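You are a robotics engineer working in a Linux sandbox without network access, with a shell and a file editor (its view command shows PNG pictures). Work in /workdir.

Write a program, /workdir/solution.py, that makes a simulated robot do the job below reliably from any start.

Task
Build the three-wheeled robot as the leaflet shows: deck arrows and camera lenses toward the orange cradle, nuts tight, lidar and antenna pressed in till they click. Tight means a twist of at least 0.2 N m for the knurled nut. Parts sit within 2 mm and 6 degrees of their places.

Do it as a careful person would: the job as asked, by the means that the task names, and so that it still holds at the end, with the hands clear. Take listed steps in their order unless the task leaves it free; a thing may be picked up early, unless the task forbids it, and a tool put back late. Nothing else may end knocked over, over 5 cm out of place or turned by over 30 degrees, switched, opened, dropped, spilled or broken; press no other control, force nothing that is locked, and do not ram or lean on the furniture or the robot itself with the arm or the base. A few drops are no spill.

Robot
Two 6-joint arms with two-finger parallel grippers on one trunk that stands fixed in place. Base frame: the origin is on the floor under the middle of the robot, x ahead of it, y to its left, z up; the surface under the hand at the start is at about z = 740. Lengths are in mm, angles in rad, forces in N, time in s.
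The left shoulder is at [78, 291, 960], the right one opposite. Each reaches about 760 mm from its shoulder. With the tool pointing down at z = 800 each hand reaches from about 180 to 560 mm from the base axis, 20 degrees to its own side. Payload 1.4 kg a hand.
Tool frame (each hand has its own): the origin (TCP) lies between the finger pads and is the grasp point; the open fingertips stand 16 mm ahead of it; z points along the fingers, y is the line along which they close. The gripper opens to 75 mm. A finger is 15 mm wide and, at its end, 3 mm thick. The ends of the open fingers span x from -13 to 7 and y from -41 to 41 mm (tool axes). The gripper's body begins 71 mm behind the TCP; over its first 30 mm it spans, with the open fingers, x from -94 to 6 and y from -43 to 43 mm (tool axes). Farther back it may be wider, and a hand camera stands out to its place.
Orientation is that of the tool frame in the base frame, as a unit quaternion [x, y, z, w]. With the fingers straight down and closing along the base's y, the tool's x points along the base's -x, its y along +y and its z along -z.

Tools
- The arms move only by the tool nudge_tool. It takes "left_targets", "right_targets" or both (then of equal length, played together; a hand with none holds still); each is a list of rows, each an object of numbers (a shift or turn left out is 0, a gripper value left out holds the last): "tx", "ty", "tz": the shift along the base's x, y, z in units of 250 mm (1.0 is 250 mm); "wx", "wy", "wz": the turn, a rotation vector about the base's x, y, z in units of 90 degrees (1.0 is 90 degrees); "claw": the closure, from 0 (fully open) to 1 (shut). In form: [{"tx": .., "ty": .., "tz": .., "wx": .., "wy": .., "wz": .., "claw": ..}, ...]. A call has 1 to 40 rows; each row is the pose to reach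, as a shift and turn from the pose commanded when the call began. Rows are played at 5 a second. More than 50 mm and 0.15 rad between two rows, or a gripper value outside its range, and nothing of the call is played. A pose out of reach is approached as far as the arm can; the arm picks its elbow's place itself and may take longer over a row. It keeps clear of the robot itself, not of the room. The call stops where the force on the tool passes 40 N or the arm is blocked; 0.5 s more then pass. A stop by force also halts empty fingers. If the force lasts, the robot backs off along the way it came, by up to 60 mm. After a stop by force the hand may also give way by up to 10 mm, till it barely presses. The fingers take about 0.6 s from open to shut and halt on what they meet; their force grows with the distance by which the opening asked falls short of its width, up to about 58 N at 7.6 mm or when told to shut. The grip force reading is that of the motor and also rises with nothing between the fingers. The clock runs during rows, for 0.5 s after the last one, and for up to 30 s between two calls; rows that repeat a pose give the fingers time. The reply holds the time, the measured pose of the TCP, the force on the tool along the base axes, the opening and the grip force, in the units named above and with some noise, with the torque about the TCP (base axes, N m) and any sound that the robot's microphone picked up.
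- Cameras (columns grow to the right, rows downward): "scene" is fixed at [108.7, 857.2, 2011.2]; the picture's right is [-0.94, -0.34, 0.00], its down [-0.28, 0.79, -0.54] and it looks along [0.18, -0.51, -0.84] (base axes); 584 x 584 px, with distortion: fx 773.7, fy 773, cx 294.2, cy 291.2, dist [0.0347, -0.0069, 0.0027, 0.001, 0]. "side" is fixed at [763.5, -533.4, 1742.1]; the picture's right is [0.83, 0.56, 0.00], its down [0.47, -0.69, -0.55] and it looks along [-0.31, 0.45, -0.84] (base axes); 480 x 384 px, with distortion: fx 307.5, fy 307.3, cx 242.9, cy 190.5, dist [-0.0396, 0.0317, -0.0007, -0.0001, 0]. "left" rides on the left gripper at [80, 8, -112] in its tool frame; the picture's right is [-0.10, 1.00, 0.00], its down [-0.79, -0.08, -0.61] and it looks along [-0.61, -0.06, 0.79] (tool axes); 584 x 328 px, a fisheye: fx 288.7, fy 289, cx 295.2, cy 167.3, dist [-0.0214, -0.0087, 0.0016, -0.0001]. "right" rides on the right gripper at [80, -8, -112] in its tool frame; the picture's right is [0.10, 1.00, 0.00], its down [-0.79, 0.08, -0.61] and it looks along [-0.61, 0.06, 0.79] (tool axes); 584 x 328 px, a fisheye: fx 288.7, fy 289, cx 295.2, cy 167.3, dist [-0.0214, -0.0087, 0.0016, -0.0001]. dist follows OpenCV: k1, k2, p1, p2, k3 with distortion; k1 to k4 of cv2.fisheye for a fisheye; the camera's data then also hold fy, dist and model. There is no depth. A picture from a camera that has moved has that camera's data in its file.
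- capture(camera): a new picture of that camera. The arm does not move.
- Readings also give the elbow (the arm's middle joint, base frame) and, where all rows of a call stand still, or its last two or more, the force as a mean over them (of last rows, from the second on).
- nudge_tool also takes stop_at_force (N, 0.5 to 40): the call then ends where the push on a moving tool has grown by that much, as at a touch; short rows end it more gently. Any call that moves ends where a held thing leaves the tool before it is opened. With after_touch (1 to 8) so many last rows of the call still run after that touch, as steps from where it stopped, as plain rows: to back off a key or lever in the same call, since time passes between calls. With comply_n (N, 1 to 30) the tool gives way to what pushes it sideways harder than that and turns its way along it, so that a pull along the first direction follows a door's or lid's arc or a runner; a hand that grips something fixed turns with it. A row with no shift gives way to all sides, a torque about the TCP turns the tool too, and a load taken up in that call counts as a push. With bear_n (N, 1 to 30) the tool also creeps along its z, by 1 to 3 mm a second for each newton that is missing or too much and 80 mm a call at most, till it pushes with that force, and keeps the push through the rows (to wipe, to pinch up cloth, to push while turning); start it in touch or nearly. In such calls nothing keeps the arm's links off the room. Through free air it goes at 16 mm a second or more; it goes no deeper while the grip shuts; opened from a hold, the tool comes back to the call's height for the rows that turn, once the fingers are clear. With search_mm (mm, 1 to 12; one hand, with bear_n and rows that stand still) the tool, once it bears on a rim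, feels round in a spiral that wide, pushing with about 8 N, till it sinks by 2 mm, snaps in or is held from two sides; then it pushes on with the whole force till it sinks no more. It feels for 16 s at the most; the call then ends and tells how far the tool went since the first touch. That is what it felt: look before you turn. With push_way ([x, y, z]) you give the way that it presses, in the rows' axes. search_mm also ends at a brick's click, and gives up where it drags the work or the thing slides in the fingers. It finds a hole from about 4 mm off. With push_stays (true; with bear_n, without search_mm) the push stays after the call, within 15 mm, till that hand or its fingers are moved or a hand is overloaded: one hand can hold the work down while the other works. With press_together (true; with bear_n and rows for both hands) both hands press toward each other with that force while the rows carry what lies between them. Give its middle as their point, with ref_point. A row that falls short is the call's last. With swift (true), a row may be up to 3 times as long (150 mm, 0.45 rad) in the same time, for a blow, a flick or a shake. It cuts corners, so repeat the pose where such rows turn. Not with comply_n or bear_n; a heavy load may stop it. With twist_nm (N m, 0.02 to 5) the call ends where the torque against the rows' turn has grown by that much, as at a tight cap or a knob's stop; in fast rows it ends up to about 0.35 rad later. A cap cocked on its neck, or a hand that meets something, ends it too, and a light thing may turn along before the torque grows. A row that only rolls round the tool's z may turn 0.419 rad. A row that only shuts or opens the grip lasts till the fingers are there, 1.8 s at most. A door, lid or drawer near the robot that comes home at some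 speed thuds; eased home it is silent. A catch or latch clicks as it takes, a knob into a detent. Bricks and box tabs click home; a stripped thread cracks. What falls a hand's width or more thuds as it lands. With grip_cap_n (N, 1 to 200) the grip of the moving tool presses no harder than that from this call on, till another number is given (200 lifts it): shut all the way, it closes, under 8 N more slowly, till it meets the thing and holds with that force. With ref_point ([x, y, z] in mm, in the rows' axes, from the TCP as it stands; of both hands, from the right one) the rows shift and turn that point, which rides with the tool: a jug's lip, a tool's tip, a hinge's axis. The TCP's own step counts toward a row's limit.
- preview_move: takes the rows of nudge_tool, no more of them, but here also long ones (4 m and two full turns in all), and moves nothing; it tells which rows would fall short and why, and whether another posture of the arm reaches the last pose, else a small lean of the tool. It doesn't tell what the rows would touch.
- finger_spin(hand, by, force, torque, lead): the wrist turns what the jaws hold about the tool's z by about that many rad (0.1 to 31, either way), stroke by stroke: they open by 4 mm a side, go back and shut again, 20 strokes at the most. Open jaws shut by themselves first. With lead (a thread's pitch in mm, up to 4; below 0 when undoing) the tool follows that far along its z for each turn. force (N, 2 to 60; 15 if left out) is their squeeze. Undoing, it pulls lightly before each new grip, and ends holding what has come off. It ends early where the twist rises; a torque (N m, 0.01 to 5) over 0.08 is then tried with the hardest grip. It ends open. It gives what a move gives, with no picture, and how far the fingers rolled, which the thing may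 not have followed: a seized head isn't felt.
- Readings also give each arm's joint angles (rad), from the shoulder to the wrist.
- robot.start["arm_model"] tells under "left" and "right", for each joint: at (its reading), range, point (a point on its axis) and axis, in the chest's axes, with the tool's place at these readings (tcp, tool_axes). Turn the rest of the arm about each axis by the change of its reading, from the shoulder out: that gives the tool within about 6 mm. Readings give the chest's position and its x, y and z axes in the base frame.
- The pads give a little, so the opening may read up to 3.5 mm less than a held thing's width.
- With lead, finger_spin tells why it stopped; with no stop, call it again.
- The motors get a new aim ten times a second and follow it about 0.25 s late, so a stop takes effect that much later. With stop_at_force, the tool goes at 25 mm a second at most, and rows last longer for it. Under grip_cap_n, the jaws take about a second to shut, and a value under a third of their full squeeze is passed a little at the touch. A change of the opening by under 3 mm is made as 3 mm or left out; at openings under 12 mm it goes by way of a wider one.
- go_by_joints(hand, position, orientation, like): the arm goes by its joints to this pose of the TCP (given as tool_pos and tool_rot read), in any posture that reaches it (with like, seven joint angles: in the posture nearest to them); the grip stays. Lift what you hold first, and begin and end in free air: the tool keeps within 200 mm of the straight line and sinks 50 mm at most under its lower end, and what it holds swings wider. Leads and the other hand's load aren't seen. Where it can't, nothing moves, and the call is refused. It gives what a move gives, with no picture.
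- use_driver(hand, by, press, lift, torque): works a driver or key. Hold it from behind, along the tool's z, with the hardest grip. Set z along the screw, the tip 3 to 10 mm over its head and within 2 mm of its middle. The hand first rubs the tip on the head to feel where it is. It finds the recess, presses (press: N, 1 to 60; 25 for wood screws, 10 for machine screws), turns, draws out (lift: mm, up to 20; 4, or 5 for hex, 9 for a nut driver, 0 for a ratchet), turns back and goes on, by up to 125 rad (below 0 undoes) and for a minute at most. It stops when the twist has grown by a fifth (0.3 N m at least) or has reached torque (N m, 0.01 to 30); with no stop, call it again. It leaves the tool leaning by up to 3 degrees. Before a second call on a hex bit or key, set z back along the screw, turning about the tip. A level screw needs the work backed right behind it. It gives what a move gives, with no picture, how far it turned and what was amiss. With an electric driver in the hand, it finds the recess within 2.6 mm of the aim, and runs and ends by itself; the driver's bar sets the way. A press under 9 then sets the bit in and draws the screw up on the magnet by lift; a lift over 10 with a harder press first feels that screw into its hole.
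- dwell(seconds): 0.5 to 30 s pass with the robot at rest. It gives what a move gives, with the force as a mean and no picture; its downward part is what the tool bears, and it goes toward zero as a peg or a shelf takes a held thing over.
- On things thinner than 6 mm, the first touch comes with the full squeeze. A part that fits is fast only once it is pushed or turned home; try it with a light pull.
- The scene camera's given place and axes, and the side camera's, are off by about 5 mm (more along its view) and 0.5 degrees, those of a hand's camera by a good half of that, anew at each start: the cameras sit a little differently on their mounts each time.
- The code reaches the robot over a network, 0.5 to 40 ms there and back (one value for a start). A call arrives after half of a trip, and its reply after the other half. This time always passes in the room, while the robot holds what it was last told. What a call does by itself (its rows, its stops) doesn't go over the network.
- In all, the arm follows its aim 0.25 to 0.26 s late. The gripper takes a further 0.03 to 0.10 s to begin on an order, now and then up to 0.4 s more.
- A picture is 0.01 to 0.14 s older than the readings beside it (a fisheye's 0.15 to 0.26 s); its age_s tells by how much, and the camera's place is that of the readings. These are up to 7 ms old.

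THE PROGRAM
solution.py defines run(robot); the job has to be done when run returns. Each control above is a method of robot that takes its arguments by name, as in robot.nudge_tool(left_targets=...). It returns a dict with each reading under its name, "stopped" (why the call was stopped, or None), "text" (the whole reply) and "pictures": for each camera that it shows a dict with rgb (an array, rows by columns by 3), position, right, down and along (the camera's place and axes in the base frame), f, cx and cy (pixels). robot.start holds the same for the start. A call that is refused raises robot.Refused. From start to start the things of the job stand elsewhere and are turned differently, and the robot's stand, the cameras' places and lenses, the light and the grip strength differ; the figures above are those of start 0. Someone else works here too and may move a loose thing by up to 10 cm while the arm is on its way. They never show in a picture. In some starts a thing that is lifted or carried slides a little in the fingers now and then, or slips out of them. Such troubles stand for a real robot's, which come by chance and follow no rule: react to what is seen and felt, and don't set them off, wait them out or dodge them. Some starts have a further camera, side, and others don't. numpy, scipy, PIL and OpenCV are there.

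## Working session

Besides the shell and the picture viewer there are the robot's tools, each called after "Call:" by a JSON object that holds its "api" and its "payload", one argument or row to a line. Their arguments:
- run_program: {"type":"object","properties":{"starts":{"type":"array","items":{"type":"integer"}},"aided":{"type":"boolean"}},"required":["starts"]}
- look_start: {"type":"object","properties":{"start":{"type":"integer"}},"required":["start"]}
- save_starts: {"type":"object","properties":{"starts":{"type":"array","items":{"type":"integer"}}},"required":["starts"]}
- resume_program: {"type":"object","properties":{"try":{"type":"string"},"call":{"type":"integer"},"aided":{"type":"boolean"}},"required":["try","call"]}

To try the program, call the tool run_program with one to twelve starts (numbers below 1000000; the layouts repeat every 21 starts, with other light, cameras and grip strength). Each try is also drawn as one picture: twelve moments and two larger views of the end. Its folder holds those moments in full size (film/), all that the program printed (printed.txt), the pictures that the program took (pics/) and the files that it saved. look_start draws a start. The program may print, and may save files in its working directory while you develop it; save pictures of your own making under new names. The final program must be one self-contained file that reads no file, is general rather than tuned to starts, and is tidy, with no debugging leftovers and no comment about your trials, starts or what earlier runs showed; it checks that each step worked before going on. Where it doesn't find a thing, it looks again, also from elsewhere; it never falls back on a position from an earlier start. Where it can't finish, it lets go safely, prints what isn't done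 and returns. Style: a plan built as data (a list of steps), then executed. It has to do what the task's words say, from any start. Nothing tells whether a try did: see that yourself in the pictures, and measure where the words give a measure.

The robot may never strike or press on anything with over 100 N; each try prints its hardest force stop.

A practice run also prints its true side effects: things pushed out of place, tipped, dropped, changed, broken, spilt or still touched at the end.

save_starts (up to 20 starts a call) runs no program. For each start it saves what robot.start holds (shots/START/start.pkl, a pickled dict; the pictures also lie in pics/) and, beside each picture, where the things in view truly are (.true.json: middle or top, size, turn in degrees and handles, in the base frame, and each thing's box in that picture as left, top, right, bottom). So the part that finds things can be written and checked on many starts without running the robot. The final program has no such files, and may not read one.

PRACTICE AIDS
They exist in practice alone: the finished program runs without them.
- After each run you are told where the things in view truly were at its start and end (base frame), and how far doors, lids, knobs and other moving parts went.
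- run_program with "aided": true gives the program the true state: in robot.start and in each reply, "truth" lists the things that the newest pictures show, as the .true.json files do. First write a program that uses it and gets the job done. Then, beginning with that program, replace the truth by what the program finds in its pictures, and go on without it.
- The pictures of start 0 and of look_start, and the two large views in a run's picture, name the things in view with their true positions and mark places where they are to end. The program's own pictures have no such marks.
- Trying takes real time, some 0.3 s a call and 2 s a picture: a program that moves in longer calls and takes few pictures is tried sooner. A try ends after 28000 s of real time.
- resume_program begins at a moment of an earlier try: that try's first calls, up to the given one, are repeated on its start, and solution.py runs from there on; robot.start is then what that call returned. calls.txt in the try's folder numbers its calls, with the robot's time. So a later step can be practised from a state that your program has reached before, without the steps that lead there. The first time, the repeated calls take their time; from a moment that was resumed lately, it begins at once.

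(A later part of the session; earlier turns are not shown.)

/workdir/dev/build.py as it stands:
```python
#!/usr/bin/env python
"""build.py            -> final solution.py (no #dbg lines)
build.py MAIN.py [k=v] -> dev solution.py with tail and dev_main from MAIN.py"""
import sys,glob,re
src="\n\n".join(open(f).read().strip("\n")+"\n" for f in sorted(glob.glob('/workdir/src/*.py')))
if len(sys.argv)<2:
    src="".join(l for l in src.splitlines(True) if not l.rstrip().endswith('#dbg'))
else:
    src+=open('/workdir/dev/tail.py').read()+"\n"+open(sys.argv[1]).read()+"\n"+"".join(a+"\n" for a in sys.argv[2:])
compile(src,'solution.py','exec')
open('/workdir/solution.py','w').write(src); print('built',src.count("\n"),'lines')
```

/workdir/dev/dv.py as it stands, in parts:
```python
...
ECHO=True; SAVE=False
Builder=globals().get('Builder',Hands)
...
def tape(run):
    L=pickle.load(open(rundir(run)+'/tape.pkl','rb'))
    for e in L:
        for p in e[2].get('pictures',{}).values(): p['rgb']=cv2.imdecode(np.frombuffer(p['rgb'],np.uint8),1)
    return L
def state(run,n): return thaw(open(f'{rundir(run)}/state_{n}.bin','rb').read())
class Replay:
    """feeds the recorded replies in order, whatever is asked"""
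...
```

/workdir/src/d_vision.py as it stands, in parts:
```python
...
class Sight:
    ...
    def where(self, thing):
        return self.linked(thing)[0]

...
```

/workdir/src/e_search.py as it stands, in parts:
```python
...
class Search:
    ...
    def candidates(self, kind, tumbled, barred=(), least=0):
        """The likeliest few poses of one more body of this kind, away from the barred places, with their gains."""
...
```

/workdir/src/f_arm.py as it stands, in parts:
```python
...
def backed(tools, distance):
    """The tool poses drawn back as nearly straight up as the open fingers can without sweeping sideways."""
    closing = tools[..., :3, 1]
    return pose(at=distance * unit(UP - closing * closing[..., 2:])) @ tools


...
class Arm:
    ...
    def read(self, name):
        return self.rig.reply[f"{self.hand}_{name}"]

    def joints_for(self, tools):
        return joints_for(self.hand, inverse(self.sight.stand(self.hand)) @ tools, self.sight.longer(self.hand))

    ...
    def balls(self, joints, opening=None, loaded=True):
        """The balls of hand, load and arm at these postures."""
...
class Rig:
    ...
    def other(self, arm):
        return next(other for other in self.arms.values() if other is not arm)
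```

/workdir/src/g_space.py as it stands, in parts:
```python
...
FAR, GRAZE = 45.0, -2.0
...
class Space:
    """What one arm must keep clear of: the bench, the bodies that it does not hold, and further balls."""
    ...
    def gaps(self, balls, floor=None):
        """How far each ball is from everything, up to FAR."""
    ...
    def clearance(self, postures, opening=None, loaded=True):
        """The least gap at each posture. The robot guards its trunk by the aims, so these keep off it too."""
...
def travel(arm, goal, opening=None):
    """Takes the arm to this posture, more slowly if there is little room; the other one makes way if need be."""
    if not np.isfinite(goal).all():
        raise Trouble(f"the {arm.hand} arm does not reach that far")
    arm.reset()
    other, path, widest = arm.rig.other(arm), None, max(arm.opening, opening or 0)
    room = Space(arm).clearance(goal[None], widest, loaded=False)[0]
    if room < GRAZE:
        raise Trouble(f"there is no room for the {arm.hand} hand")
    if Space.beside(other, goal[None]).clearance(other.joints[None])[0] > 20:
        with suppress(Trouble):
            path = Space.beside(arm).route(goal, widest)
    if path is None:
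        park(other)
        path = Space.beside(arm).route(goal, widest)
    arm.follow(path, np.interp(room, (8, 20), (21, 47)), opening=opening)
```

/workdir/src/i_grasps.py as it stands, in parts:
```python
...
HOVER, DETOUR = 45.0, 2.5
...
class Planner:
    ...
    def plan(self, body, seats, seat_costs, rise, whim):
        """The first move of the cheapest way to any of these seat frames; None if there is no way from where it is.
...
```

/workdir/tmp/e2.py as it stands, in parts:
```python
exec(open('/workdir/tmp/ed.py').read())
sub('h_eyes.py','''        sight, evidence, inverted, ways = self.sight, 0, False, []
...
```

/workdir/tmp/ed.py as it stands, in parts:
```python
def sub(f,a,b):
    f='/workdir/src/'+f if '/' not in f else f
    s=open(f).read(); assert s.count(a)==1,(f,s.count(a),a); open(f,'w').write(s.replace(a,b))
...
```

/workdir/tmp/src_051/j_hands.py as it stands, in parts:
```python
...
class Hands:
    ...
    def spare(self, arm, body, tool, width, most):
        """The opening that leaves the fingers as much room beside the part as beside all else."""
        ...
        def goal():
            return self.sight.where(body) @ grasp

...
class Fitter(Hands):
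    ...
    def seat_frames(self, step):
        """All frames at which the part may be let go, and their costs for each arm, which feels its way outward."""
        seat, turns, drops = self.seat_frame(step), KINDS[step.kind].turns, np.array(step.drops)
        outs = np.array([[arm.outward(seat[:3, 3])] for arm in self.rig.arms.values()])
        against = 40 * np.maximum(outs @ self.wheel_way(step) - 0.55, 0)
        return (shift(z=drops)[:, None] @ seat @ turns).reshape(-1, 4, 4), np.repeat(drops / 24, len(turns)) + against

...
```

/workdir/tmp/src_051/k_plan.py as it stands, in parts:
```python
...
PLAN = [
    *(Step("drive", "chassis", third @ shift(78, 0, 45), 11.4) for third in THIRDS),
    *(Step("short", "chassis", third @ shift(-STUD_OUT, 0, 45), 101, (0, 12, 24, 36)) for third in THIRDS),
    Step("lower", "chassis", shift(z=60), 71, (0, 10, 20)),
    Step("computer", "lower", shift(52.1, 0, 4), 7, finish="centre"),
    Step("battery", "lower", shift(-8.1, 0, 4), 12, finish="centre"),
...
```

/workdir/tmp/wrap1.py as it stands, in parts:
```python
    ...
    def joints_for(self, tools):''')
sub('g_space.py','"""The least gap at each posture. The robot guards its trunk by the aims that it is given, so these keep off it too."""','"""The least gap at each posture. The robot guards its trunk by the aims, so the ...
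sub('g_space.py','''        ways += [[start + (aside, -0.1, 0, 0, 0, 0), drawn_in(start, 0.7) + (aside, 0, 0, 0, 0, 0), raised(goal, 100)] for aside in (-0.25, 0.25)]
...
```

```bash
cd /workdir; cat > tmp/e1.py <<'EOF'
exec(open('/workdir/tmp/ed.py').read())
sub('g_space.py','''    other, path, widest = arm.rig.other(arm), None, max(arm.opening, opening or 0)
    room = Space(arm).clearance(goal[None], widest, loaded=False)[0]
    if room < GRAZE:
''','''    other, path, widest = arm.rig.other(arm), None, max(arm.opening, opening or 0)
    room = Space(arm).gaps(arm.balls(goal[None], opening, loaded=False)).min()
    if room < GRAZE - 1:
''')
EOF
python tmp/e1.py
cat > tmp/v1.py <<'EOF'
exec(open('/workdir/dev/dv.py').read()); ECHO=False
B=None
for run,n,k in [('053_16',667,13),('053_0',543,13)]:
    L=tape(run); E=state(run,n); E.rig.robot=Replay(L,n)
    if B is None: B=Builder(E)
    B.eyes,B.rig,B.sight,B.planner.rig,B.planner.sight=E,E.rig,E.sight,E.rig,E.sight
    step=PLAN[k]
    for body in B.candidates(step):
        for whim in (0,1):
            mv=B.planner.plan(body,*B.seat_frames(step),step.entry+14,whim)
            if not mv: print('none'); continue
            arm=mv.arm; goal=B.sight.where(body)@mv.grasp
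            op=B.spare(arm,body,goal,mv.width,8); q=arm.joints_for(backed(goal,HOVER))
            print(run,B.sight.where(body)[:3,3].round(),'old',Space(arm).clearance(q[None],max(arm.opening,op),loaded=False)[0],'new',Space(arm).gaps(arm.balls(q[None],op,loaded=False)).min())
EOF
python tmp/v1.py; ls tmp/*.py | tr '\n' ' '
```

```text
053_16 [238. -83. 753.] old -7.666885 new 22.383194
053_16 [238. -83. 753.] old -2.7430384 new 22.522873
053_16 [ 346. -423.  739.] old 31.96594 new 31.915926
053_16 [ 346. -423.  739.] old 31.96721 new 31.917223
053_16 [ 254. -497.  739.] old 19.899288 new 31.920954
053_16 [ 254. -497.  739.] old 19.899288 new 31.920954
053_0 [242. -62. 754.] old -2.839273 new 16.104486
053_0 [242. -62. 754.] old -2.9133086 new 16.811008
053_0 [ 493. -508.  740.] old 29.282299 new 31.9223
053_0 [ 493. -508.  740.] old 27.387836 new 31.924109
053_0 [ 329. -531.  740.] old 21.174314 new 21.476656
053_0 [ 329. -531.  740.] old 20.980627 new 23.458513
tmp/an1.py tmp/an2.py tmp/ba.py tmp/ba2.py tmp/before.py tmp/c1.py tmp/c10.py tmp/c11.py tmp/c12.py tmp/c13.py tmp/c14.py tmp/c15.py tmp/c16.py tmp/c17.py tmp/c18.py tmp/c19.py tmp/c2.py tmp/c3.py tmp/c4.py tmp/c5.py tmp/c6.py tmp/c7.py tmp/c8.py tmp/c9.py tmp/col.py tmp/col2.py tmp/col3.py tmp/col4.py tmp/col5.py tmp/crop.py tmp/d1.py tmp/d2.py tmp/d3.py tmp/d4.py tmp/d5.py tmp/d6.py tmp/d7.py tmp/e1.py tmp/e2.py tmp/e3.py tmp/e4.py tmp/e5.py tmp/e6.py tmp/ed.py tmp/f1.py tmp/fr.py tmp/fr2.py tmp/fr3.py tmp/fr4.py tmp/g.py tmp/guard.py tmp/h1.py tmp/h2.py tmp/i1.py tmp/i2.py tmp/i3.py tmp/i4.py tmp/j.py tmp/j2.py tmp/j3.py tmp/jm.py tmp/jm2.py tmp/jm3.py tmp/k.py tmp/k1.py tmp/k2.py tmp/k3.py tmp/k4.py tmp/k5.py tmp/k6.py tmp/k7.py tmp/lags.py tmp/lf.py tmp/lf2.py tmp/m1.py tmp/m2.py tmp/map.py tmp/med.py tmp/med2.py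 tmp/med3.py tmp/mem.py tmp/mm.py tmp/mont.py tmp/n1.py tmp/n2.py tmp/n3.py tmp/n4.py tmp/n5.py tmp/n6.py tmp/n7.py tmp/n8.py tmp/o.py tmp/o2.py tmp/o3.py tmp/o4.py tmp/o5.py tmp/or.py tmp/ovl.py tmp/p1.py tmp/p2.py tmp/p3.py tmp/p4.py tmp/p5.py tmp/pf.py tmp/pics.py tmp/q.py tmp/q2.py tmp/q3.py tmp/q4.py tmp/r1.py tmp/r2.py tmp/r3.py tmp/r4.py tmp/r5.py tmp/r6.py tmp/r7.py tmp/rad.py tmp/reg.py tmp/res.py tmp/rp.py tmp/rp2.py tmp/rp3.py tmp/rp4.py tmp/rp5.py tmp/rp6.py tmp/rp7.py tmp/rt.py tmp/rubs.py tmp/s1.py tmp/s2.py tmp/sh.py tmp/sh1.py tmp/sharp.py tmp/show.py tmp/smoke.py tmp/smoke2.py tmp/solution_035.py tmp/solution_047.py tmp/st.py tmp/st1.py tmp/st2.py tmp/st3.py tmp/t.py tmp/t0.py tmp/t1.py tmp/tr.py tmp/tri.py tmp/v1.py tmp/why.py tmp/wrap1.py tmp/wrap2.py tmp/y1.py tmp/z.py 
```

```bash
cd /workdir; (python tmp/smoke.py 0 & python tmp/smoke.py 1; wait) 2>&1 | cut -c1-400; python dev/build.py; awk 'length>120{print FILENAME": "FNR": "length}' solution.py; python -m pyflakes solution.py 2>&1 | head; grep -n "note(\|checkpoint\|traceback\|dbg" solution.py | head
```

```text
051_7 629 629 14 [' set down [ 3.72  4.63  9.55  0.17 -1.13 -0.08]']
051_7 1096 1114 12 ['] gripped 47.30 46.20 51.20']
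051_6 94 130 0 ['] gripped 35.50 35.10 59.10', '] verify 0.72 [-0.3  -0.11  0.5   0.04  0.11 -0.16] 0.72 [-0.33 ']
Trying again: the right arm was stopped: stopped in row 6 (right hand): the held thing left the tool; the commanded pose is now the measured one.
051_19 90 108 112 [' face -1.00 -0.94 0.74 [-157.49   12.97  144.41]', ' TROUBLE the right arm was stopped: stopped in row 6 (right hand', ' inspected stereo [-0.01 -0.    1.  ] [ 0.02 -0.01  1.  ]']
Trying again: the fingers do not hold the nut as meant.
Trying again: the fingers do not hold the nut as meant.
051_8 1030 1034 26 ['] gripped 0.00 26.20 0.00', '] TROUBLE the fingers do not hold the nut as meant ', '] inspected nut [0.19 0.37 0.91] [-0.61 -0.    0.8 ]', '] gripped 0.00 26.20 0.00', '] TROUBLE the fingers do not hold the nut as meant ']
051_6 884 905 19 ['] gripped 55.00 55.20 59.60', '] set down [-0.37 -0.07  4.15  0.03  0.13 -0.04]']
built 2872 lines
solution.py: 2417: 122
python3.13: No module named pyflakes
```

```bash
cd /workdir; cat dev/m_drop3.py; ls runs/053_start11 | head -20; grep -av "   fit\|  see \|  rub\|  doubt" runs/053_start11/notes.txt | grep -a -n "STEP\|stereo\|face\|TROUBLE\|DROP\|verify" | cut -c1-220 | tail -60
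```

```text
NAMES = {"drive": "drive unit", "stereo": "stereo camera", "battery": "robot battery", "computer": "robot computer", "nut": "knurled nut"}
class Arrived(BaseException): pass
def dev_main(robot):
    B = Builder(Eyes(Rig(robot))); eyes, S, rig = B.eyes, B.sight, B.rig; rnd = np.random.default_rng(int(abs(robot.start["left_tool_pos"][0] * 10 + robot.start["right_tool_pos"][1] * 100)) + 1)
    eyes.calibrate(); eyes.survey(); checkpoint(eyes, "surveyed")
    def truth(kind):
        try:
            for e in _TAPE.log[:-8:-1]:
                ts = e[2].get("truth") or []; ts = next(v for v in ts.values() if isinstance(v, list)) if isinstance(ts, dict) else ts
                ts = [(t["centre"], t["yaw"], t.get("tilt", 0)) for t in ts if t["name"] == NAMES.get(kind)]
                if ts: return ts
        except Exception: pass
    pending = []; pick0, inspect0 = B.pick, Eyes.inspect
    def inspect(self, body):
        inspect0(self, body); note("TRUTH", S.where(body)[:3, 3], truth(body.kind)); checkpoint(eyes, "inspected")
    Eyes.inspect = inspect
    def pick(body, move):
        if not pick0(body, move): return False
        if not pending: return True
        pending.pop(); arm, kind = move.arm, body.kind
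        for other in eyes.parts(kind): other.spare = other is not body
        arm.rise(HOVER, pace=15); spots = B.planner.spots(body)[0][:, 0]
        n = 4000; places = carry(spots, body.shape.middle[None])[:, 0]; places = places[abs(places[:, 1]) <= max(470, abs(places[:, 1]).min())]
        frames = pose(spin(unit(rnd.normal(size=(n, 3)) * (1, 1, 0)) * rnd.uniform(0, 1.6, (n, 1))), places[rnd.integers(len(places), size=n)] + UP * rnd.uniform(45, 85)) @ turn("z", rnd.uniform(0, 6.3, n)) @ shift(*-body.shape.middle)
        q = arm.joints_for(frames @ inverse(S.belief.values[body])); ok = np.flatnonzero(arm.strain(q) < 1)[:300]
        ok = ok[Space(arm).clearance(q[ok]) > 22]
        if not len(ok): note("NO DROP"); return True
        lean = abs(frames[ok, 2, 1 if kind == "drive" else 0]) if kind != "nut" else 1 - frames[ok, 2, 2]
        travel(arm, q[ok[np.argmin(abs(lean - (rnd.uniform(0.7, 1) if kind != "nut" else rnd.uniform(0.1, 0.5))))]]); note("DROP", kind, S.where(body)[:3, 3], S.where(body)[2, :3])
        arm.grip(OPEN); arm.rise(30)
        raise Trouble(f"dropped {kind}")
    def insert(arm, step, move): raise Arrived()
    cand0 = B.candidates
    B.pick, B.insert, B.candidates = pick, insert, lambda step: [b for b in cand0(step) if not getattr(b, "spare", False)] or cand0(step)
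    frame0 = B.seat_frame
    B.seat_frame = lambda step: S.where(eyes.chassis) @ shift(z={"chassis": 0, "lower": 60, "upper": 114}[step.base]) @ step.frame
    for step in [PLAN[k] for _ in range(3) for k in rnd.permutation([7, 8, 13, 18])]:
        note("=== STEP", 0, step.kind); pending[:] = [1]
        try: B.place(step)
        except Arrived: result = "DONE"
        except rig.troubles as trouble: result = "FAILED"
        try: B.recover(step)
        except rig.troubles as trouble: note("TROUBLE in recover", trouble)
        note(result, step.kind, truth(step.kind)); print(result, step.kind, [t[2] for t in truth(step.kind) or []])
        for b in eyes.parts(step.kind): b.doubtful = False
        checkpoint(eyes)
calls.txt
film
film.png
notes.txt
pics
printed.txt
solution.py
state_1029.bin
state_1069.bin
state_1097.bin
state_1122.bin
state_117.bin
state_148.bin
state_183.bin
state_208.bin
state_239.bin
state_264.bin
state_297.bin
state_334.bin
state_374.bin
519:[846 1286s] found stereo ([ 305.64 -173.11  738.6 ])
528:[852 1296s] inspected stereo [0.01 0.01 1.  ] [0.   0.01 1.  ]
534:[864 1311s] face -1.00 -0.12 0.65 [-146.59    0.37  172.33]
535:[867 1315s] face 1.00 -0.56 1.00 [100.41  -2.73 209.92]
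536:[867 1315s] plan stereo direct inf best inf pick 3.91 seat 1.49
540:[883 1334s] relocate (stereo) ([309.38 -93.14 767.02])
541:[890 1344s]   candidate stereo [304.81 -88.75 740.89] [ 0.02 -0.02  1.  ] 4405.01 0.72
542:[890 1344s]   candidate stereo [304.42 -89.21 740.77] [-0.02  0.02  1.  ] 4631.35 0.82
543:[890 1344s]   candidate stereo [304.79 -59.32 740.32] [0.03 0.   1.  ] 3656.01 0.00
544:[890 1345s]   candidate stereo [302.1  -66.01 740.56] [-0.01  0.01  1.  ] 3531.48 0.00
545:[890 1345s]   candidate stereo [295.27 -93.76 752.33] [-1.    0.01 -0.02] 4739.56 0.60
546:[890 1346s] found stereo ([307.72 -91.4  739.05])
555:[896 1356s] inspected stereo [ 0.01 -0.    1.  ] [-0.01 -0.    1.  ]
558:[899 1360s] face -1.00 -0.15 0.63 [-137.09    1.33  167.87]
559:[902 1364s] face 1.00 -0.85 1.12 [114.1   -0.19 202.05]
560:[902 1365s] plan stereo direct inf best inf pick 3.63 seat 1.49
564:[917 1379s] relocate (stereo) ([ 321.73 -169.7   766.89])
565:[923 1384s]   candidate stereo [ 321.45 -168.44  740.13] [-0.  0.  1.] 6439.83 0.82
566:[923 1384s]   candidate stereo [ 320.6  -168.06  740.11] [ 0. -0.  1.] 6124.69 0.66
567:[923 1385s] found stereo ([ 322.65 -168.67  739.3 ])
576:[929 1397s] inspected stereo [ 0.02 -0.    1.  ] [-0.01 -0.    1.  ]
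579:[932 1402s] face -1.00 -0.13 0.69 [-158.61   10.48  167.11]
580:[935 1405s] face 1.00 -0.56 1.00 [ 87.41 -13.71 199.54]
581:[935 1406s] plan stereo direct inf best inf pick 4.45 seat 1.49
585:[949 1420s] relocate (stereo) ([ 311.23 -201.14  766.84])
586:[955 1426s]   candidate stereo [ 311.28 -199.65  740.17] [0.01 0.   1.  ] 6172.27 0.65
587:[955 1426s]   candidate stereo [ 312.06 -201.53  740.4 ] [0.   0.01 1.  ] 5597.80 0.75
588:[955 1427s]   candidate stereo [ 311.88 -199.54  740.17] [ 0.01 -0.    1.  ] 6225.22 0.65
589:[955 1427s] found stereo ([ 314.74 -202.16  738.6 ])
598:[961 1433s] inspected stereo [-0.   -0.01  1.  ] [-0.01 -0.    1.  ]
601:[964 1436s] face -1.00 -0.15 0.67 [-159.07   12.11  177.58]
602:[967 1440s] face 1.00 -0.56 1.08 [148.28 -19.08 240.14]
603:[967 1441s] plan stereo direct inf best inf pick 3.40 seat 1.49
607:[982 1457s] relocate (stereo) ([ 318.5  -121.56  767.18])
608:[989 1465s]   candidate stereo [ 325.48 -126.65  740.29] [-0.01 -0.01  1.  ] 5809.31 0.73
609:[989 1465s]   candidate stereo [ 325.   -125.65  740.31] [-0.    0.01  1.  ] 6172.60 0.84
610:[989 1465s]   candidate stereo [ 325.38 -127.18  740.07] [-0. -0.  1.] 6238.24 0.84
611:[989 1465s] found stereo ([ 327.59 -128.15  738.92])
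620:[995 1472s] inspected stereo [0.01 0.   1.  ] [0.01 0.01 1.  ]
623:[998 1475s] face -1.00 -0.14 0.70 [-170.34   11.22  175.24]
624:[1001 1479s] face 1.00 -0.38 0.27 [104.89  57.83 213.32]
625:[1004 1483s] face -1.00 -0.16 1.03 [-203.61  -20.29  172.92]
626:[1007 1487s] face 1.00 -0.67 1.51 [116.05  25.18 210.28]
627:[1007 1488s] plan stereo direct inf best inf pick 3.00 seat 1.49
633:[1017 1503s] relocate (stereo) ([ 327.55 -127.86  767.23])
634:[1023 1509s]   candidate stereo [ 218.34 -114.48  862.74] [0.   0.01 1.  ] 3008.45 0.00
635:[1023 1509s]   candidate stereo [ 214.85 -114.17  864.54] [0.01 0.01 1.  ] 2766.89 0.00
636:[1023 1509s]   candidate stereo [ 327.29 -131.48  740.32] [-0.01  0.01  1.  ] 2811.99 0.68
637:[1023 1509s]   candidate stereo [ 342.84 -125.15  751.64] [-1.    0.    0.03] 2911.11 0.57
638:[1023 1509s] found stereo ([ 327.88 -128.34  738.25])
647:[1029 1518s] inspected stereo [0.01 0.01 1.  ] [-0. -0.  1.]
650:[1032 1522s] face -1.00 -0.13 0.67 [-159.74  -15.83  176.07]
651:[1035 1525s] face -1.00 -0.11 1.28 [-137.53  -10.06  178.23]
652:[1038 1528s] face 1.00 -0.33 0.92 [ 89.02 -43.83 226.88]
653:[1041 1531s] face -1.00 -0.17 1.66 [-195.29    3.42  180.47]
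654:[1041 1531s] plan stereo direct 3.59 best 3.59 pick 2.93 seat 1.49
659:[1069 1563s] DONE stereo (((386.00 526.00 755.00) 31.00 178))
661:[1069 1563s] === STEP 0 computer
666:[1081 1580s] DROP computer [542.   380.46 816.28] [ 0.93 -0.17  0.33]
667:[1083 1582s] TROUBLE dropped computer 
```

```bash
cd /workdir; grep -av "   fit\|  see \|  rub\|  doubt\|  inspect " runs/053_start11/notes.txt | grep -a -n "" | awk -F: '$1>=1' | grep -a "STEP\|DONE\|FAILED" | cut -c1-150; echo; grep -av "   fit\|  see \|  rub\|  doubt\|  inspect " runs/053_start11/notes.txt | awk '/=== STEP 0 stereo/{c++} c==2' | head -70 | cut -c1-170
```

```text
49:[61 196s] === STEP 0 computer
69:[117 268s] DONE computer (((251.00 50.00 751.00) -90.00 0))
71:[117 268s] === STEP 0 nut
106:[208 401s] DONE nut (((336.00 -263.00 748.00) 121.00 0) ((319.00 -344.00 748.00) 90.00 0))
108:[208 401s] === STEP 0 battery
127:[264 463s] DONE battery (((446.00 393.00 755.00) 90.00 0))
129:[264 463s] === STEP 0 stereo
181:[401 647s] DONE stereo (((396.00 512.00 752.00) -135.00 90))
183:[401 647s] === STEP 0 stereo
212:[469 732s] DONE stereo (((403.00 498.00 752.00) -135.00 90))
214:[469 732s] === STEP 0 computer
233:[528 811s] DONE computer (((253.00 49.00 751.00) -90.00 0))
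235:[528 811s] === STEP 0 nut
259:[607 938s] DONE nut (((336.00 -263.00 748.00) 121.00 0) ((319.00 -344.00 748.00) 90.00 0))
261:[607 938s] === STEP 0 battery
280:[660 996s] DONE battery (((448.00 374.00 755.00) 90.00 0))
282:[660 997s] === STEP 0 nut
309:[737 1132s] DONE nut (((336.00 -263.00 748.00) 121.00 0) ((319.00 -344.00 748.00) 90.00 0))
311:[737 1132s] === STEP 0 battery
329:[790 1206s] DONE battery (((450.00 378.00 755.00) 90.00 0))
331:[790 1206s] === STEP 0 stereo
451:[1069 1563s] DONE stereo (((386.00 526.00 755.00) 31.00 178))
453:[1069 1563s] === STEP 0 computer
472:[1122 1627s] DONE computer None

[401 647s] === STEP 0 stereo
[401 647s] plan stereo direct 2.53 best 2.53 pick 1.75 seat 1.49
[401 647s] move left 65.10 True [370.01 -18.21 857.97] [23.73 49.17 89.66 45.45 -8.9  68.56] [-66.35  33.73 133.89 -57.88 -64.83 -17.91]
[408 653s] pick miss [ 1.16 -1.01 -0.82 -0.13 -0.09 -0.21] above 22.41 opening 75.00
[410 655s] gripped 65.40 65.10 53.70
[412 661s] DROP stereo [537.17 384.07 801.18] [0.99 0.08 0.1 ]
[414 663s] TROUBLE dropped stereo 
[416 665s] relocate (stereo) ([538.79 383.14 835.89])
[422 671s]   candidate stereo [529.04 370.56 741.27] [-0.02  0.02  1.  ] 2528.84 0.51
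[422 671s]   candidate stereo [528.27 379.76 740.63] [ 0.05 -0.    1.  ] 2101.74 0.32
[422 671s]   candidate stereo [534.6  386.93 751.54] [ 1.   -0.    0.01] 5201.19 0.72
[422 671s]   candidate stereo [523.59 355.09 752.38] [ 1.   -0.03 -0.  ] 3730.15 0.48
[422 672s] found stereo ([539.64 386.33 751.15])
[428 679s] inspected stereo [ 1.    0.   -0.03] [-1.   -0.01  0.01]
[428 679s] TRUTH [531.22 359.3  749.02] (((530.00 372.00 752.00) 160.00 90))
[428 679s] checkpoint inspected
[428 681s] plan stereo direct inf best 10.68 pick 2.95 seat 1.49
[428 681s] move left 65.10 False [ 324.85 -132.65  745.22] [ 15.04  73.56  40.94  70.08   5.77 -54.25] [-58.26  43.64 119.22 -37.93   1.79   0.46]
[431 686s] relocate (battery) ([451.2  394.95 739.1 ])
[437 692s]   candidate battery [467.88 388.69 740.39] [-0.   -0.01  1.  ] 31003.96 0.78
[437 692s] found battery ([467.57 388.8  739.56])
[443 699s] inspected stereo [-1.   -0.    0.01] [1.   0.01 0.01]
[443 699s] TRUTH [538.34 386.48 750.29] (((530.00 372.00 752.00) 160.00 90))
[443 699s] checkpoint inspected
[443 699s] plan stereo direct 6.36 best 6.36 pick 2.33 seat 1.49
[443 699s] move left 65.10 True [369.71 -19.99 857.97] [  3.09  54.37  78.83  45.1   -6.61 113.95] [-66.74  34.96 132.53 -56.6  -66.28 -19.19]
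[450 707s] pick miss [ 0.11 -0.5   0.76 -0.13 -0.02  0.15] above 22.40 opening 72.10
[452 709s] gripped 65.40 65.10 54.00
[464 728s] set down [ 0.23 -0.51  0.06 -0.07  0.06 -0.42]
[469 732s] DONE stereo (((403.00 498.00 752.00) -135.00 90))
[469 732s] checkpoint 
[469 732s] === STEP 0 computer
[469 732s] plan computer direct 0.99 best 0.99 pick 0.76 seat 0.36
[469 732s] move right 33.00 True [375.65 -19.21 803.97] [ 60.43  40.73 101.59  26.7   -7.29 -28.96] [ 40.5   37.86  89.93  43.33 -12.02 -49.23]
[476 739s] pick miss [ 1.77  1.39  2.03  0.08 -0.05 -0.32] above 21.57 opening 49.00
[480 742s] gripped 33.20 33.00 54.00
[482 748s] DROP computer [374.9  112.82 805.69] [-0.74  0.27  0.62]
[484 750s] TROUBLE dropped computer 
[487 753s] relocate (computer) ([379.39 116.56 842.76])
[494 763s]   candidate computer [398.97  98.14 740.03] [ 0. -0.  1.] 16789.79 0.61
[494 763s]   candidate computer [401.36 100.92 740.44] [ 0.01 -0.01  1.  ] 10804.13 0.00
[494 763s] found computer ([398.47  97.89 740.24])
[500 771s] inspected computer [-0.03 -0.01  1.  ] [-0.01  0.    1.  ]
[500 771s] TRUTH [398.74  98.2  739.99] (((395.00 97.00 751.00) -49.00 0))
[500 771s] checkpoint inspected
[500 771s] plan computer direct 4.81 best 4.81 pick 1.86 seat 0.36
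[500 771s] move right 33.00 True [376.28 -18.17 803.97] [ 46.09  72.74  41.76  63.58 -30.65 -83.87] [ 38.15  34.06  99.7   27.34 -23.54 -47.38]
[509 784s] pick miss [-0.06 -0.27 -1.92  0.02  0.09  0.11] above 25.56 opening 49.00
[511 786s] gripped 33.20 33.00 53.90
[523 807s] set down [-0.07 -1.96  0.   -0.39  0.15  0.18]
[528 811s] DONE computer (((253.00 49.00 751.00) -90.00 0))
[528 811s] checkpoint 
[528 811s] === STEP 0 nut
[528 811s] plan nut direct 2.00 best 2.00 pick 1.33 seat 1.64
[528 811s] move right 26.20 True [494.02 -19.09 864.68] [-56.85  53.29  89.54  45.29 -26.89  74.93] [ 18.44  42.21  84.95  24.75 -55.24 -55.84]
[535 821s] pick miss [ 0.48 -0.48 -0.37  0.2  -0.01 -0.03] above 24.78 opening 42.20
[537 822s] gripped 25.40 26.20 53.40
[539 832s] DROP nut [309.51  95.3  789.54] [0.62 0.08 0.78]
[541 834s] TROUBLE dropped nut 
[543 836s] relocate (nut) ([312.26  98.44 822.06])
[550 845s]   candidate nut [301.24  59.74 740.06] [-0. -0.  1.] 3248.99 0.68
[550 845s]   candidate nut [302.24  57.91 757.06] [-0.  0. -1.] 3796.88 0.65
[550 845s] found nut ([302.32  58.07 733.66])
[556 853s] inspected nut [-0.02  0.03  1.  ] [ 0.01  0.03 -1.  ]
[556 853s] TRUTH [301.8   57.56 756.79] (((336.00 -263.00 748.00) 121.00 0) ((319.00 -344.00 748.00) 90.00 0))
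[556 853s] checkpoint inspected
[556 865s] plan nut direct inf best 16.72 pick 10.80 seat 1.64
[556 865s] move right 26.20 False [ 280.27 -593.3   755.91] [ 45.94  38.25 118.3   -6.09 -33.39 -42.78] [-72.72  49.31 102.37  37.1  -33.03  74.78]
[566 881s] pick miss [-1.1  -0.67  0.83  0.14 -0.15 -0.34] above 22.38 opening 38.20
[568 883s] gripped 25.40 26.20 54.00
```

```bash
cd /workdir; grep -av "   fit\|  see \|  rub\|  doubt\|  inspect \|checkpoint" runs/053_start11/notes.txt | awk '/=== STEP 0 stereo/{c++} c==3' | head -48 | cut -c1-170; echo ======; grep -av "   fit\|  see \|  rub\|  doubt\|  inspect \|checkpoint\|candidate" runs/053_start18/notes.txt | awk '/=== STEP/{n=NR} {l[NR]=$0} END{for(i=n;i<n+45;i++)print l[i]}' | cut -c1-170
```

```text
[790 1206s] === STEP 0 stereo
[790 1206s] plan stereo direct 2.23 best 2.23 pick 1.58 seat 1.49
[790 1206s] move left 65.10 True [370.02 -19.28 857.89] [ 19.46  51.99  86.18  48.82 -14.16  63.67] [-64.95  27.62 129.69 -33.45 -60.9  -30.35]
[797 1214s] pick miss [ 0.24  0.28 -0.24  0.   -0.06  0.1 ] above 22.98 opening 75.00
[799 1215s] gripped 65.40 65.10 54.20
[801 1224s] DROP stereo [ 315.8  -184.69  821.07] [0.83 0.16 0.54]
[803 1227s] TROUBLE dropped stereo 
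[805 1228s] relocate (stereo) ([ 317.9  -188.28  855.2 ])
[812 1237s]   candidate stereo [ 191.14 -216.71  858.57] [ 0.   -0.01  1.  ] 4299.69 0.00
[812 1237s]   candidate stereo [ 192.79 -214.53  858.31] [-0.   -0.01  1.  ] 4145.87 0.00
[812 1237s]   candidate stereo [ 187.72 -217.45  857.17] [0.01 0.   1.  ] 4030.14 0.00
[812 1237s]   candidate stereo [ 310.8  -239.73  740.28] [-0.01  0.    1.  ] 4235.45 0.73
[812 1237s]   candidate stereo [ 299.84 -232.68  753.94] [-1.   -0.01  0.01] 4333.31 0.63
[812 1237s]   candidate stereo [ 321.66 -247.51  753.54] [-1.    0.01 -0.01] 4419.30 0.62
[812 1237s] found stereo ([ 311.53 -238.68  738.43])
[818 1248s] inspected stereo [0.01 0.02 1.  ] [0.   0.01 1.  ]
[818 1248s] TRUTH [ 311.6  -238.12  739.01] (((310.00 -240.00 754.00) -122.00 180))
[821 1252s] face 1.00 -0.20 -0.68 [163.17  14.7  175.67]
[824 1256s] face -1.00 -0.58 -1.25 [-156.99   41.21  185.65]
[824 1257s] plan stereo direct inf best inf pick 5.25 seat 1.49
[824 1257s] haul left bite 16.00 width 52.00 lean 42.00 [-62.05  57.26  76.84   5.29  11.1   11.55]
[833 1269s] pick miss [ 1.31  0.24 -0.2   0.03  0.12  0.03] above 20.35 opening 66.00
[835 1271s] pinched 23.20 52.00
[839 1277s] relocate (stereo) ([ 298.48 -159.35  766.99])
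[846 1286s]   candidate stereo [ 305.55 -173.39  740.24] [-0.01  0.    1.  ] 4478.87 0.74
[846 1286s]   candidate stereo [ 304.06 -172.66  740.01] [-0. -0.  1.] 4451.96 0.74
[846 1286s]   candidate stereo [ 262.81 -186.2   854.46] [ 0.   -0.01  1.  ] 1588.56 0.00
[846 1286s] found stereo ([ 305.64 -173.11  738.6 ])
[852 1296s] inspected stereo [0.01 0.01 1.  ] [0.   0.01 1.  ]
[852 1296s] TRUTH [ 305.7  -173.24  739.82] (((303.00 -175.00 754.00) -78.00 180))
[855 1300s] relocate (nut) ([ 337.88 -261.39  740.29])
[861 1307s]   candidate nut [ 363.82 -264.2   740.06] [ 0. -0.  1.] 6409.94 0.78
[861 1307s] found nut ([ 364.19 -264.5   739.59])
[864 1311s] face -1.00 -0.12 0.65 [-146.59    0.37  172.33]
[867 1315s] face 1.00 -0.56 1.00 [100.41  -2.73 209.92]
[867 1315s] plan stereo direct inf best inf pick 3.91 seat 1.49
[867 1316s] haul left bite 16.00 width 24.00 lean 42.00 [-58.77  44.   104.6   -8.66  13.23  14.09]
[877 1327s] pick miss [ 1.13  0.12 -1.47 -0.01  0.03 -0.08] above 24.69 opening 40.00
[879 1328s] pinched 23.60 24.00
[883 1334s] relocate (stereo) ([309.38 -93.14 767.02])
[890 1344s]   candidate stereo [304.81 -88.75 740.89] [ 0.02 -0.02  1.  ] 4405.01 0.72
[890 1344s]   candidate stereo [304.42 -89.21 740.77] [-0.02  0.02  1.  ] 4631.35 0.82
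[890 1344s]   candidate stereo [304.79 -59.32 740.32] [0.03 0.   1.  ] 3656.01 0.00
[890 1345s]   candidate stereo [302.1  -66.01 740.56] [-0.01  0.01  1.  ] 3531.48 0.00
[890 1345s]   candidate stereo [295.27 -93.76 752.33] [-1.    0.01 -0.02] 4739.56 0.60
[890 1346s] found stereo ([307.72 -91.4  739.05])
[896 1356s] inspected stereo [ 0.01 -0.    1.  ] [-0.01 -0.    1.  ]
[896 1356s] TRUTH [307.27 -91.28 739.71] None
======
[1038 1861s] === STEP 0 stereo
[1038 1861s] plan stereo direct 2.14 best 2.14 pick 1.56 seat 1.49
[1038 1861s] move left 65.10 True [419.24 -67.39 857.96] [ 39.05  44.66 104.99  28.58  21.01 -96.65] [-59.2   37.26 104.44 -11.19 -51.86 -34.08]
[1045 1870s] pick miss [ 1.1   2.17  1.09 -0.04  0.02  0.42] above 23.48 opening 75.00
[1048 1872s] gripped 65.20 65.10 53.00
[1051 1889s] DROP stereo [ 377.33 -179.16  827.55] [ 0.95 -0.31  0.03]
[1053 1892s] TROUBLE dropped stereo 
[1056 1897s] relocate (stereo) ([ 378.99 -179.54  856.22])
[1063 1909s] found nut ([ 355.09 -518.73  739.97])
[1063 1910s] found stereo ([ 416.89 -226.02  751.32])
[1099 1957s] found nut ([ 355.07 -518.73  739.97])
[1134 2007s] found nut ([ 312.   -604.95  739.04])
[1140 2019s] inspected stereo [-1.    0.01 -0.01] [-1.    0.01 -0.01]
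[1140 2019s] TRUTH [ 417.38 -225.51  751.45] (((421.00 -217.00 752.00) -24.00 90))
[1140 2020s] plan stereo direct inf best 11.39 pick 2.41 seat 1.49
[1140 2020s] move right 65.10 False [327.73 -67.7  751.6 ] [ 12.32  34.96 110.87  26.77 -12.3  -53.61] [ 42.05  33.66 112.74  34.73 -15.25 -93.09]
[1147 2029s] pick miss [ 0.61  0.43 -0.2  -0.08  0.04  0.13] above 23.69 opening 74.10
[1149 2031s] gripped 65.20 65.10 53.20
[1157 2046s] set down [ 0.13 -0.58 -0.25  0.11 -0.26  0.04]
[1162 2052s] plan stereo direct inf best 7.16 pick 1.74 seat 1.49
[1162 2052s] move left 65.10 False [432.03  84.   745.22] [-55.69  36.31 124.82 -23.87  -6.    -8.26] [-18.67  56.32  78.23  50.17  18.12 -78.08]
[1172 2069s] pick miss [ 2.28 -0.7   1.67  0.    0.27  0.22] above 25.43 opening 75.00
[1175 2071s] gripped 65.20 65.10 52.50
[1183 2086s] set down [-1.62 -0.33  0.3   0.25  0.46  0.2 ]
[1186 2090s] relocate (stereo) ([433.86  85.27 744.92])
[1192 2099s] found stereo ([431.25  81.17 739.21])
[1193 2101s] Traceback (most recent call last):
  File "solution.py", line 2979, in run
    try: dev_main(_TAPE)
         ~~~~~~~~^^^^^^^
  File "solution.py", line 3024, in dev_main
    try: B.place(step)
         ~~~~~~~^^^^^^
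  File "solution.py", line 2872, in place
    if self.advance(step, clicks, min(mishaps + moves // 7, 3)):
       ~~~~~~~~~~~~^^^^^^^^^^^^^^^^^^^^^^^^^^^^^^^^^^^^^^^^^^^^
  File "solution.py", line 2787, in advance
    self.eyes.inspect(body)
    ~~~~~~~~~~~~~~~~~^^^^^^
  File "solution.py", line 3000, in inspect
    ~~~~~~~~^^^^^^^^^^^^
  File "solution.py", line 1881, in inspect
    pictures.append(self.look_again(carry(sight.where(body), body.shape.middle), pictures, slope))
                    ~~~~~~~~~~~~~~~^^^^^^^^^^^^^^^^^^^^^^^^^^^^^^^^^^^^^^^^^^^^^^^^^^^^^^^^^^^^^^
  File "solution.py", line 1748, in look_again
```

```bash
cd /workdir; cat src/e_search.py
```

```text
# ---------------------------------------------------------------- finding bodies

class Canvas:
    """A picture, with how well the bodies known so far explain each of its pixels."""

    def __init__(self, sight, picture, skip=None):
        grid = np.stack(np.meshgrid(*(np.arange(0.5, n, 2) for n in picture.size)), -1)
        self.picture, self.skip, self.rays, self.shown = picture, skip, picture.rays(grid), picture.shows(grid)
        self.layers = np.dstack([shades(picture.tones), np.zeros(picture.size[::-1], np.float32)])
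        self.depth = np.zeros(self.shown.shape, np.float32)
        self.bench = np.zeros(self.shown.shape, bool)
        self.paint(sight)

    def paint(self, sight, body=None):
        """Works out what to expect, all over or round one body."""
        self.camera = sight.where(self.picture)
        low, high = np.zeros(2, int), np.array(self.shown.shape[::-1])
        if body:
            pixels = self.picture.pixels(carry(inverse(self.camera) @ sight.where(body), body.shape.edge_points)) / 2
            low, high = np.maximum(low, pixels.min(0).astype(int) - 4), np.minimum(high, pixels.max(0).astype(int) + 5)
        if (high <= low).any():
            return
        part, full = np.s_[low[1]:high[1], low[0]:high[0]], np.s_[2 * low[1]:2 * high[1], 2 * low[0]:2 * high[0]]
        rays = self.rays.reshape(*self.shown.shape, 3)[part]
        depth, material, normal = sight.cast(self.picture, rays.reshape(-1, 3), self.skip)
        depth, material = depth.reshape(rays.shape[:2]), material.reshape(rays.shape[:2])
        self.depth[part] = cv2.erode(depth.astype(np.float32), np.ones((3, 3))) * self.shown[part]
        self.bench[part] = ~np.isin(material, [MATERIAL[name] for name in ("unknown", "gripper", "paper")])
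        seen = self.layers[full][..., :3]
        expected = np.dstack([shades(lit(material, normal[:, 2].reshape(depth.shape))), material]).astype(np.float32)
        expected = np.pad(expected.repeat(2, 0).repeat(2, 1), ((2, 2), (2, 2), (0, 0)), "edge")
        beside = [expected[i:, j:][:seen.shape[0], :seen.shape[1]] for i, j in ((2, 2), (0, 0), (0, 4), (4, 0), (4, 4))]
        best = explained(seen, beside[0][..., :3], beside[0][..., 3].astype(int))
        for other in beside[1:]:
            differs = abs(other - beside[0]).max(2) > 0.1
            rival = explained(seen[differs], other[differs, :3], other[differs, 3].astype(int))
            best[differs] = np.maximum(best[differs], rival)
        self.layers[full + (3,)] = best

    def clues(self, material):
        """Lines of sight of the unexplained pixels that look like this material, and their weights."""
        layers = self.layers[:2 * self.shown.shape[0]:2, :2 * self.shown.shape[1]:2]
        best = np.max([likeness(layers[..., :3], shade, material) for shade in shades(lit(material, np.arange(2)))], 0)
        gain = np.clip(best - layers[..., 3] - 1, 0, 3) * (self.bench & (self.depth > 60))
        index = np.flatnonzero(gain)
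        depth = self.depth.ravel()[index]
        lines = self.rays[index] @ self.camera[:3, :3].T * depth[:, None]
        return lines, gain.ravel()[index] * depth / self.picture.focal[0]

    def gains(self, shape, frames, count):
        """For each pose of the shape, the gain in log likelihood over the pixels that it would cover, and their number.

        The fewer points of its skin are used, the rougher the poses are taken to be, and the less a mismatch costs.
        """
        relative = (inverse(self.camera) @ frames).astype(np.float32)
        out = np.zeros((2, len(frames)))
        middles = relative[:, :3, :3] @ shape.middle + relative[:, :3, 3]
        reach = 1.3 * shape.radius * self.picture.focal[0] / norm(middles, axis=1)
        near = np.flatnonzero(self.picture.shows(self.picture.pixels(middles), -reach[:, None], False))
        if len(near):
            turned = np.swapaxes(relative[near, :3, :3], 1, 2)
            points = shape.skin[:count].astype(np.float32) @ turned + relative[near, None, :3, 3]
            depth, pixels = norm(points, axis=2), self.picture.pixels(points)
            facing = -(shape.skin_normals[:count].astype(np.float32) @ turned * points).sum(2) / depth
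            free = cv2.remap(self.depth, *np.moveaxis(pixels / 2 - 0.25, 2, 0).astype(np.float32), cv2.INTER_NEAREST)
            area = np.maximum(facing, 0) * (free > depth - 12) * (self.picture.focal[0] / np.maximum(depth, 250)) ** 2
            area *= shape.skin_areas(count)
            seen, material = sample(self.layers, pixels), shape.skin_materials[:count]
            expected = shades(lit(material, frames[near, 2, :3] @ shape.skin_normals[:count].T))
            gain = np.clip(likeness(seen[..., :3], expected, material) - seen[..., 3], -min(4, count / 40), 6)
            out[:, near] = (gain * area).sum(1), area.sum(1)
        return out

    def align(self, sight, body, cov):
        """The twist, of those that this covariance allows, that best lays the body on its colours."""
        frame, root, random = sight.where(body), np.linalg.cholesky(cov), sight.random

        def merit(crowd):
            gain, area = self.gains(body.shape, twisted(frame, crowd @ root.T), 700 if body.shape.radius > 80 else 250)
            return gain - 0.02 * np.median(area) * (crowd ** 2).sum(1)

        crowd = random.normal(size=(500, 6)) * random.uniform(0.5, 1.6, (500, 1))
        crowd = crowd[np.argsort(-merit(crowd))[:60]]
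        for _ in range(24):
            a, b, c = (random.permutation(crowd) for _ in range(3))
            crowd = np.vstack([crowd, a + random.uniform(0.2, 0.9, (60, 1)) * (b - c)])
            crowd = crowd[np.argsort(-merit(crowd))[:60]]
        return root @ crowd[0]


class Search:
    """Looks for bodies in several pictures at once, by trying poses against the colours that are still unexplained."""

    def __init__(self, sight, pictures, hints=None):
        self.sight, self.random, self.hints = sight, sight.random, hints or {}
        self.canvases = [Canvas(sight, picture) for picture in pictures]

    def merit(self, kind, frames, count):
        """Gain of each pose, less a little for a tilt or a place above the bench, and its gain per pixel."""
        gain, area = sum(canvas.gains(SHAPES[kind], frames, count) for canvas in self.canvases)
        known, lift = KINDS[kind], self.lift(kind, frames)
        ups = np.array([*known.stances, *known.tumbles])[:, 2, :3]
        tilt = np.arccos(np.clip(frames[:, 2, :3] @ ups.T, -1, 1)).min(1)
        doubt = 0.02 * np.minimum(lift, 4) + 0.002 * lift + 0.05 * (tilt / known.tilts) ** 2
        inside = self.sight.on_bench(frames[:, :3, 3], -30) & ((frames[:, 0, 3] > 180) | (abs(frames[:, 1, 3]) > 450))
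        return np.where(inside, gain - np.minimum(abs(gain), 10000) * doubt, -np.inf), gain / np.maximum(area, 1)

    @staticmethod
    def lift(kind, frames):
        return (frames[:, 2, :3] @ SHAPES[kind].corners.T).min(1) + frames[:, 2, 3] - BENCH

    @classmethod
    def sunk(cls, kind, frames, like):
        """These poses, moved up or down till their lowest points are as high as at those poses."""
        return shift(z=cls.lift(kind, like) - cls.lift(kind, frames)) @ frames

    def guesses(self, kind, material, count, stances):
        """Poses that put a point of this material on an unexplained pixel of its colour."""
        shape = SHAPES[kind]
        clues = [canvas.clues(material) for canvas in self.canvases]
        weights = np.concatenate([weight for _, weight in clues]).astype(float)
        if not len(weights):
            return np.zeros((0, 4, 4))
        pick = self.random.choice(len(weights), count, p=weights / weights.sum())
        ways = np.vstack([way for way, _ in clues])[pick]
        origins = np.repeat([canvas.camera[:3, 3] for canvas in self.canvases], [len(way) for way, _ in clues], 0)[pick]
        frames = turn("z", KINDS[kind].swing * self.random.uniform(-1, 1, count)) @ self.random.choice(stances, count)
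        raised = self.random.exponential(30 if kind in self.hints else 8, count) * (self.random.random(count) < 0.3)
        on_top = self.random.random(count) < 0.5 * (kind in self.hints)
        beneath = np.clip((origins + ways)[:, 2] - BENCH, 0, STUD_TOP) * on_top
        frames[:, 2, 3] = KINDS[kind].raised * np.where(beneath > 12, beneath, raised) - self.lift(kind, frames)
        ways = unit(ways)
        choices = self.random.choice(np.flatnonzero(shape.skin_materials == material), (count, 4))
        facing = np.einsum("nij,nkj,ni->nk", frames[:, :3, :3], shape.skin_normals[choices], ways)
        points = np.einsum("nij,nj->ni", frames[:, :3, :3], shape.skin[choices[np.arange(count), facing.argmin(1)]])
        run = (frames[:, 2, 3] + points[:, 2] - origins[:, 2]) / np.minimum(ways[:, 2], -0.05)
        frames[:, :2, 3] = (origins + ways * run[:, None] - points)[:, :2]
        return frames

    def shaken(self, kind, frames, size, count):
        """So many poses near each of these, the first being the pose itself."""
        shape, known = SHAPES[kind], KINDS[kind]
        sigma = np.array([shape.radius, shape.radius, 25 * known.raised, 5 * known.tilts, 5 * known.tilts, 1.5]) * size
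        twists = self.random.normal(size=(len(frames), count, 6)) * sigma
        twists *= self.random.random(twists.shape) < 0.6
        twists[:, 0] = 0
        twists, frames = twists.reshape(-1, 6), frames.repeat(count, 0)
        out = self.turned(kind, frames, spin(twists[:, 3:]))
        out[:, :3, 3] += twists[:, :3]
        lift = self.lift(kind, out)
        out[:, 2, 3] -= np.where((lift < 0) | (self.random.random(len(out)) < 0.2) & twists.any(1), lift, 0)
        return out

    @staticmethod
    def turned(kind, frames, rotations):
        middle = SHAPES[kind].middle
        turned = rotations @ frames[..., :3, :3]
        return pose(turned, frames[..., :3, 3] + (frames[..., :3, :3] - turned) @ middle)

    def refined(self, kind, frames, rounds):
        for keep, size, count in rounds:
            tried = self.shaken(kind, frames[:keep], size, 28)
            merit = self.merit(kind, tried, count)[0].reshape(-1, 28)
            frames = tried.reshape(-1, 28, 4, 4)[np.arange(len(merit)), merit.argmax(1)][np.argsort(-merit.max(1))]
        return frames

    def distinct(self, kind, frames, apart, angle, count):
        """The first few of these poses that differ from all before them in place or in a turn that matters."""
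        chosen = frames[:1]
        for frame in frames[1:]:
            traces = np.einsum("nij,kij->nk", chosen[:, :3, :3], (frame @ KINDS[kind].turns)[:, :3, :3]).max(1)
            near = norm(chosen[:, :3, 3] - frame[:3, 3], axis=1) < apart
            if len(chosen) < count and not (near & (traces > 1 + 2 * np.cos(angle))).any():
                chosen = np.concatenate([chosen, frame[None]])
        return chosen

    def candidates(self, kind, tumbled, barred=(), least=0):
        """The likeliest few poses of one more body of this kind, away from the barred places, with their gains."""
        known, radius, areas = KINDS[kind], SHAPES[kind].radius, SHAPES[kind].material_areas
        stances = np.array([*known.stances, *known.tumbles]) if tumbled else known.stances
        materials = np.flatnonzero((areas > 0.08 * areas.max()) & (np.arange(len(areas)) != MATERIAL["unknown"]))
        guesses = [self.guesses(kind, material, 1400 // len(materials), stances) for material in materials]
        frames = np.concatenate([*guesses, self.hints.get(kind, np.zeros((0, 4, 4)))])
        for place in barred:
            frames = frames[norm(frames[:, :3, 3] - place, axis=1) > 1.5 * radius]
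        if not len(frames):
            return []
        frames = self.distinct(kind, frames[np.argsort(-self.merit(kind, frames, 48)[0])[:300]], radius, 0.9, 18)
        frames = self.refined(kind, frames, [(18, 0.25, 64), (14, 0.15, 96)])
        frames = self.refined(kind, self.distinct(kind, frames, radius / 2, 0.4, 6), [(6, 0.1, 128), (6, 0.05, 200)])
        if len(known.turns) < len(ROUND):
            turns, first = turn("z", np.linspace(-1, 1, 90) * known.swing), frames[0, :3, :3]
            around = np.concatenate([self.turned(kind, frames[:1], axes @ turns[:, :3, :3] @ axes.T)
                                     for axes in (np.eye(3), first)])
            around = around[np.argsort(-self.merit(kind, around, 400)[0])]
            frames = np.concatenate([frames[:4], self.distinct(kind, around, radius, 0.4, 4)])
        frames = self.refined(kind, frames, [(8, 0.06, 300), (6, 0.04, 400)])
        frames = self.refined(kind, self.distinct(kind, frames, radius / 2, 0.4, 4), [(4, 0.025, 400), (4, 0.015, 400)])
        return [(frame, gain) for frame, gain, per_pixel in zip(frames, *self.merit(kind, frames, 700))
                if gain > least + 40 and per_pixel > 0.1]

    def fitted(self, kind, frame, most):
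        """Adds a body and fits it to the pictures that show it best; gives it with the share of its edges found."""
        known, size = KINDS[kind], 2 + SHAPES[kind].radius / 40
        tilt = np.degrees(known.tilts)
        body = self.sight.add(kind, frame, spread(size, size, 0.1 + 3 * known.raised, tilt, tilt, 4))
        areas = np.array([canvas.gains(body.shape, frame[None], 100)[1, 0] for canvas in self.canvases])
        pictures = [self.canvases[k].picture for k in np.argsort(-areas)[:most] if areas[k] > 15]
        shares = [self.sight.fit(picture, body, 0.33) for picture in pictures]
        shares = [share for share in shares if share is not None]
        return body, sum(shares) / (len(shares) + 0.2)

    def find(self, kind):
        """Adds the likeliest body of this kind, by colours and edges, to the belief; None if there is no likely one.

        A part that is being handled may have tumbled, which is believed only if that also suits the colours better.
        """
        sight, tried, handled = self.sight, [], kind in self.hints
        for attempt in range(3):
            least = max((gain for share, gain, _ in tried if share > 0.36), default=0)
            barred = [frame[:3, 3] for *_, frame in tried if attempt == 2]
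            for frame, gain in self.candidates(kind, attempt == 1, barred, least):
                before = sight.belief.copy()
                body, share = self.fitted(kind, frame, 4)
                tried.append((share * (share > 0.55 or attempt != 1), gain, sight.where(body)))
                note("  candidate", kind, frame[:3, 3], frame[2, :3], gain, share)  #dbg
                sight.forget(body)
                sight.belief = before
                if share > 0.66 and not handled:
                    break
            share, _, frame = max(tried, key=lambda trial: trial[0] + 0.1 * np.log(trial[1]), default=(0, 0, None))
            if share > 0.36 and (attempt or not handled):
                body, _ = self.fitted(kind, frame, 8)
                body.doubtful = handled or kind == "drive" and frame[2, 2] < 0.99
                for canvas in self.canvases:
                    canvas.paint(sight, body)
                return body
        return None
```

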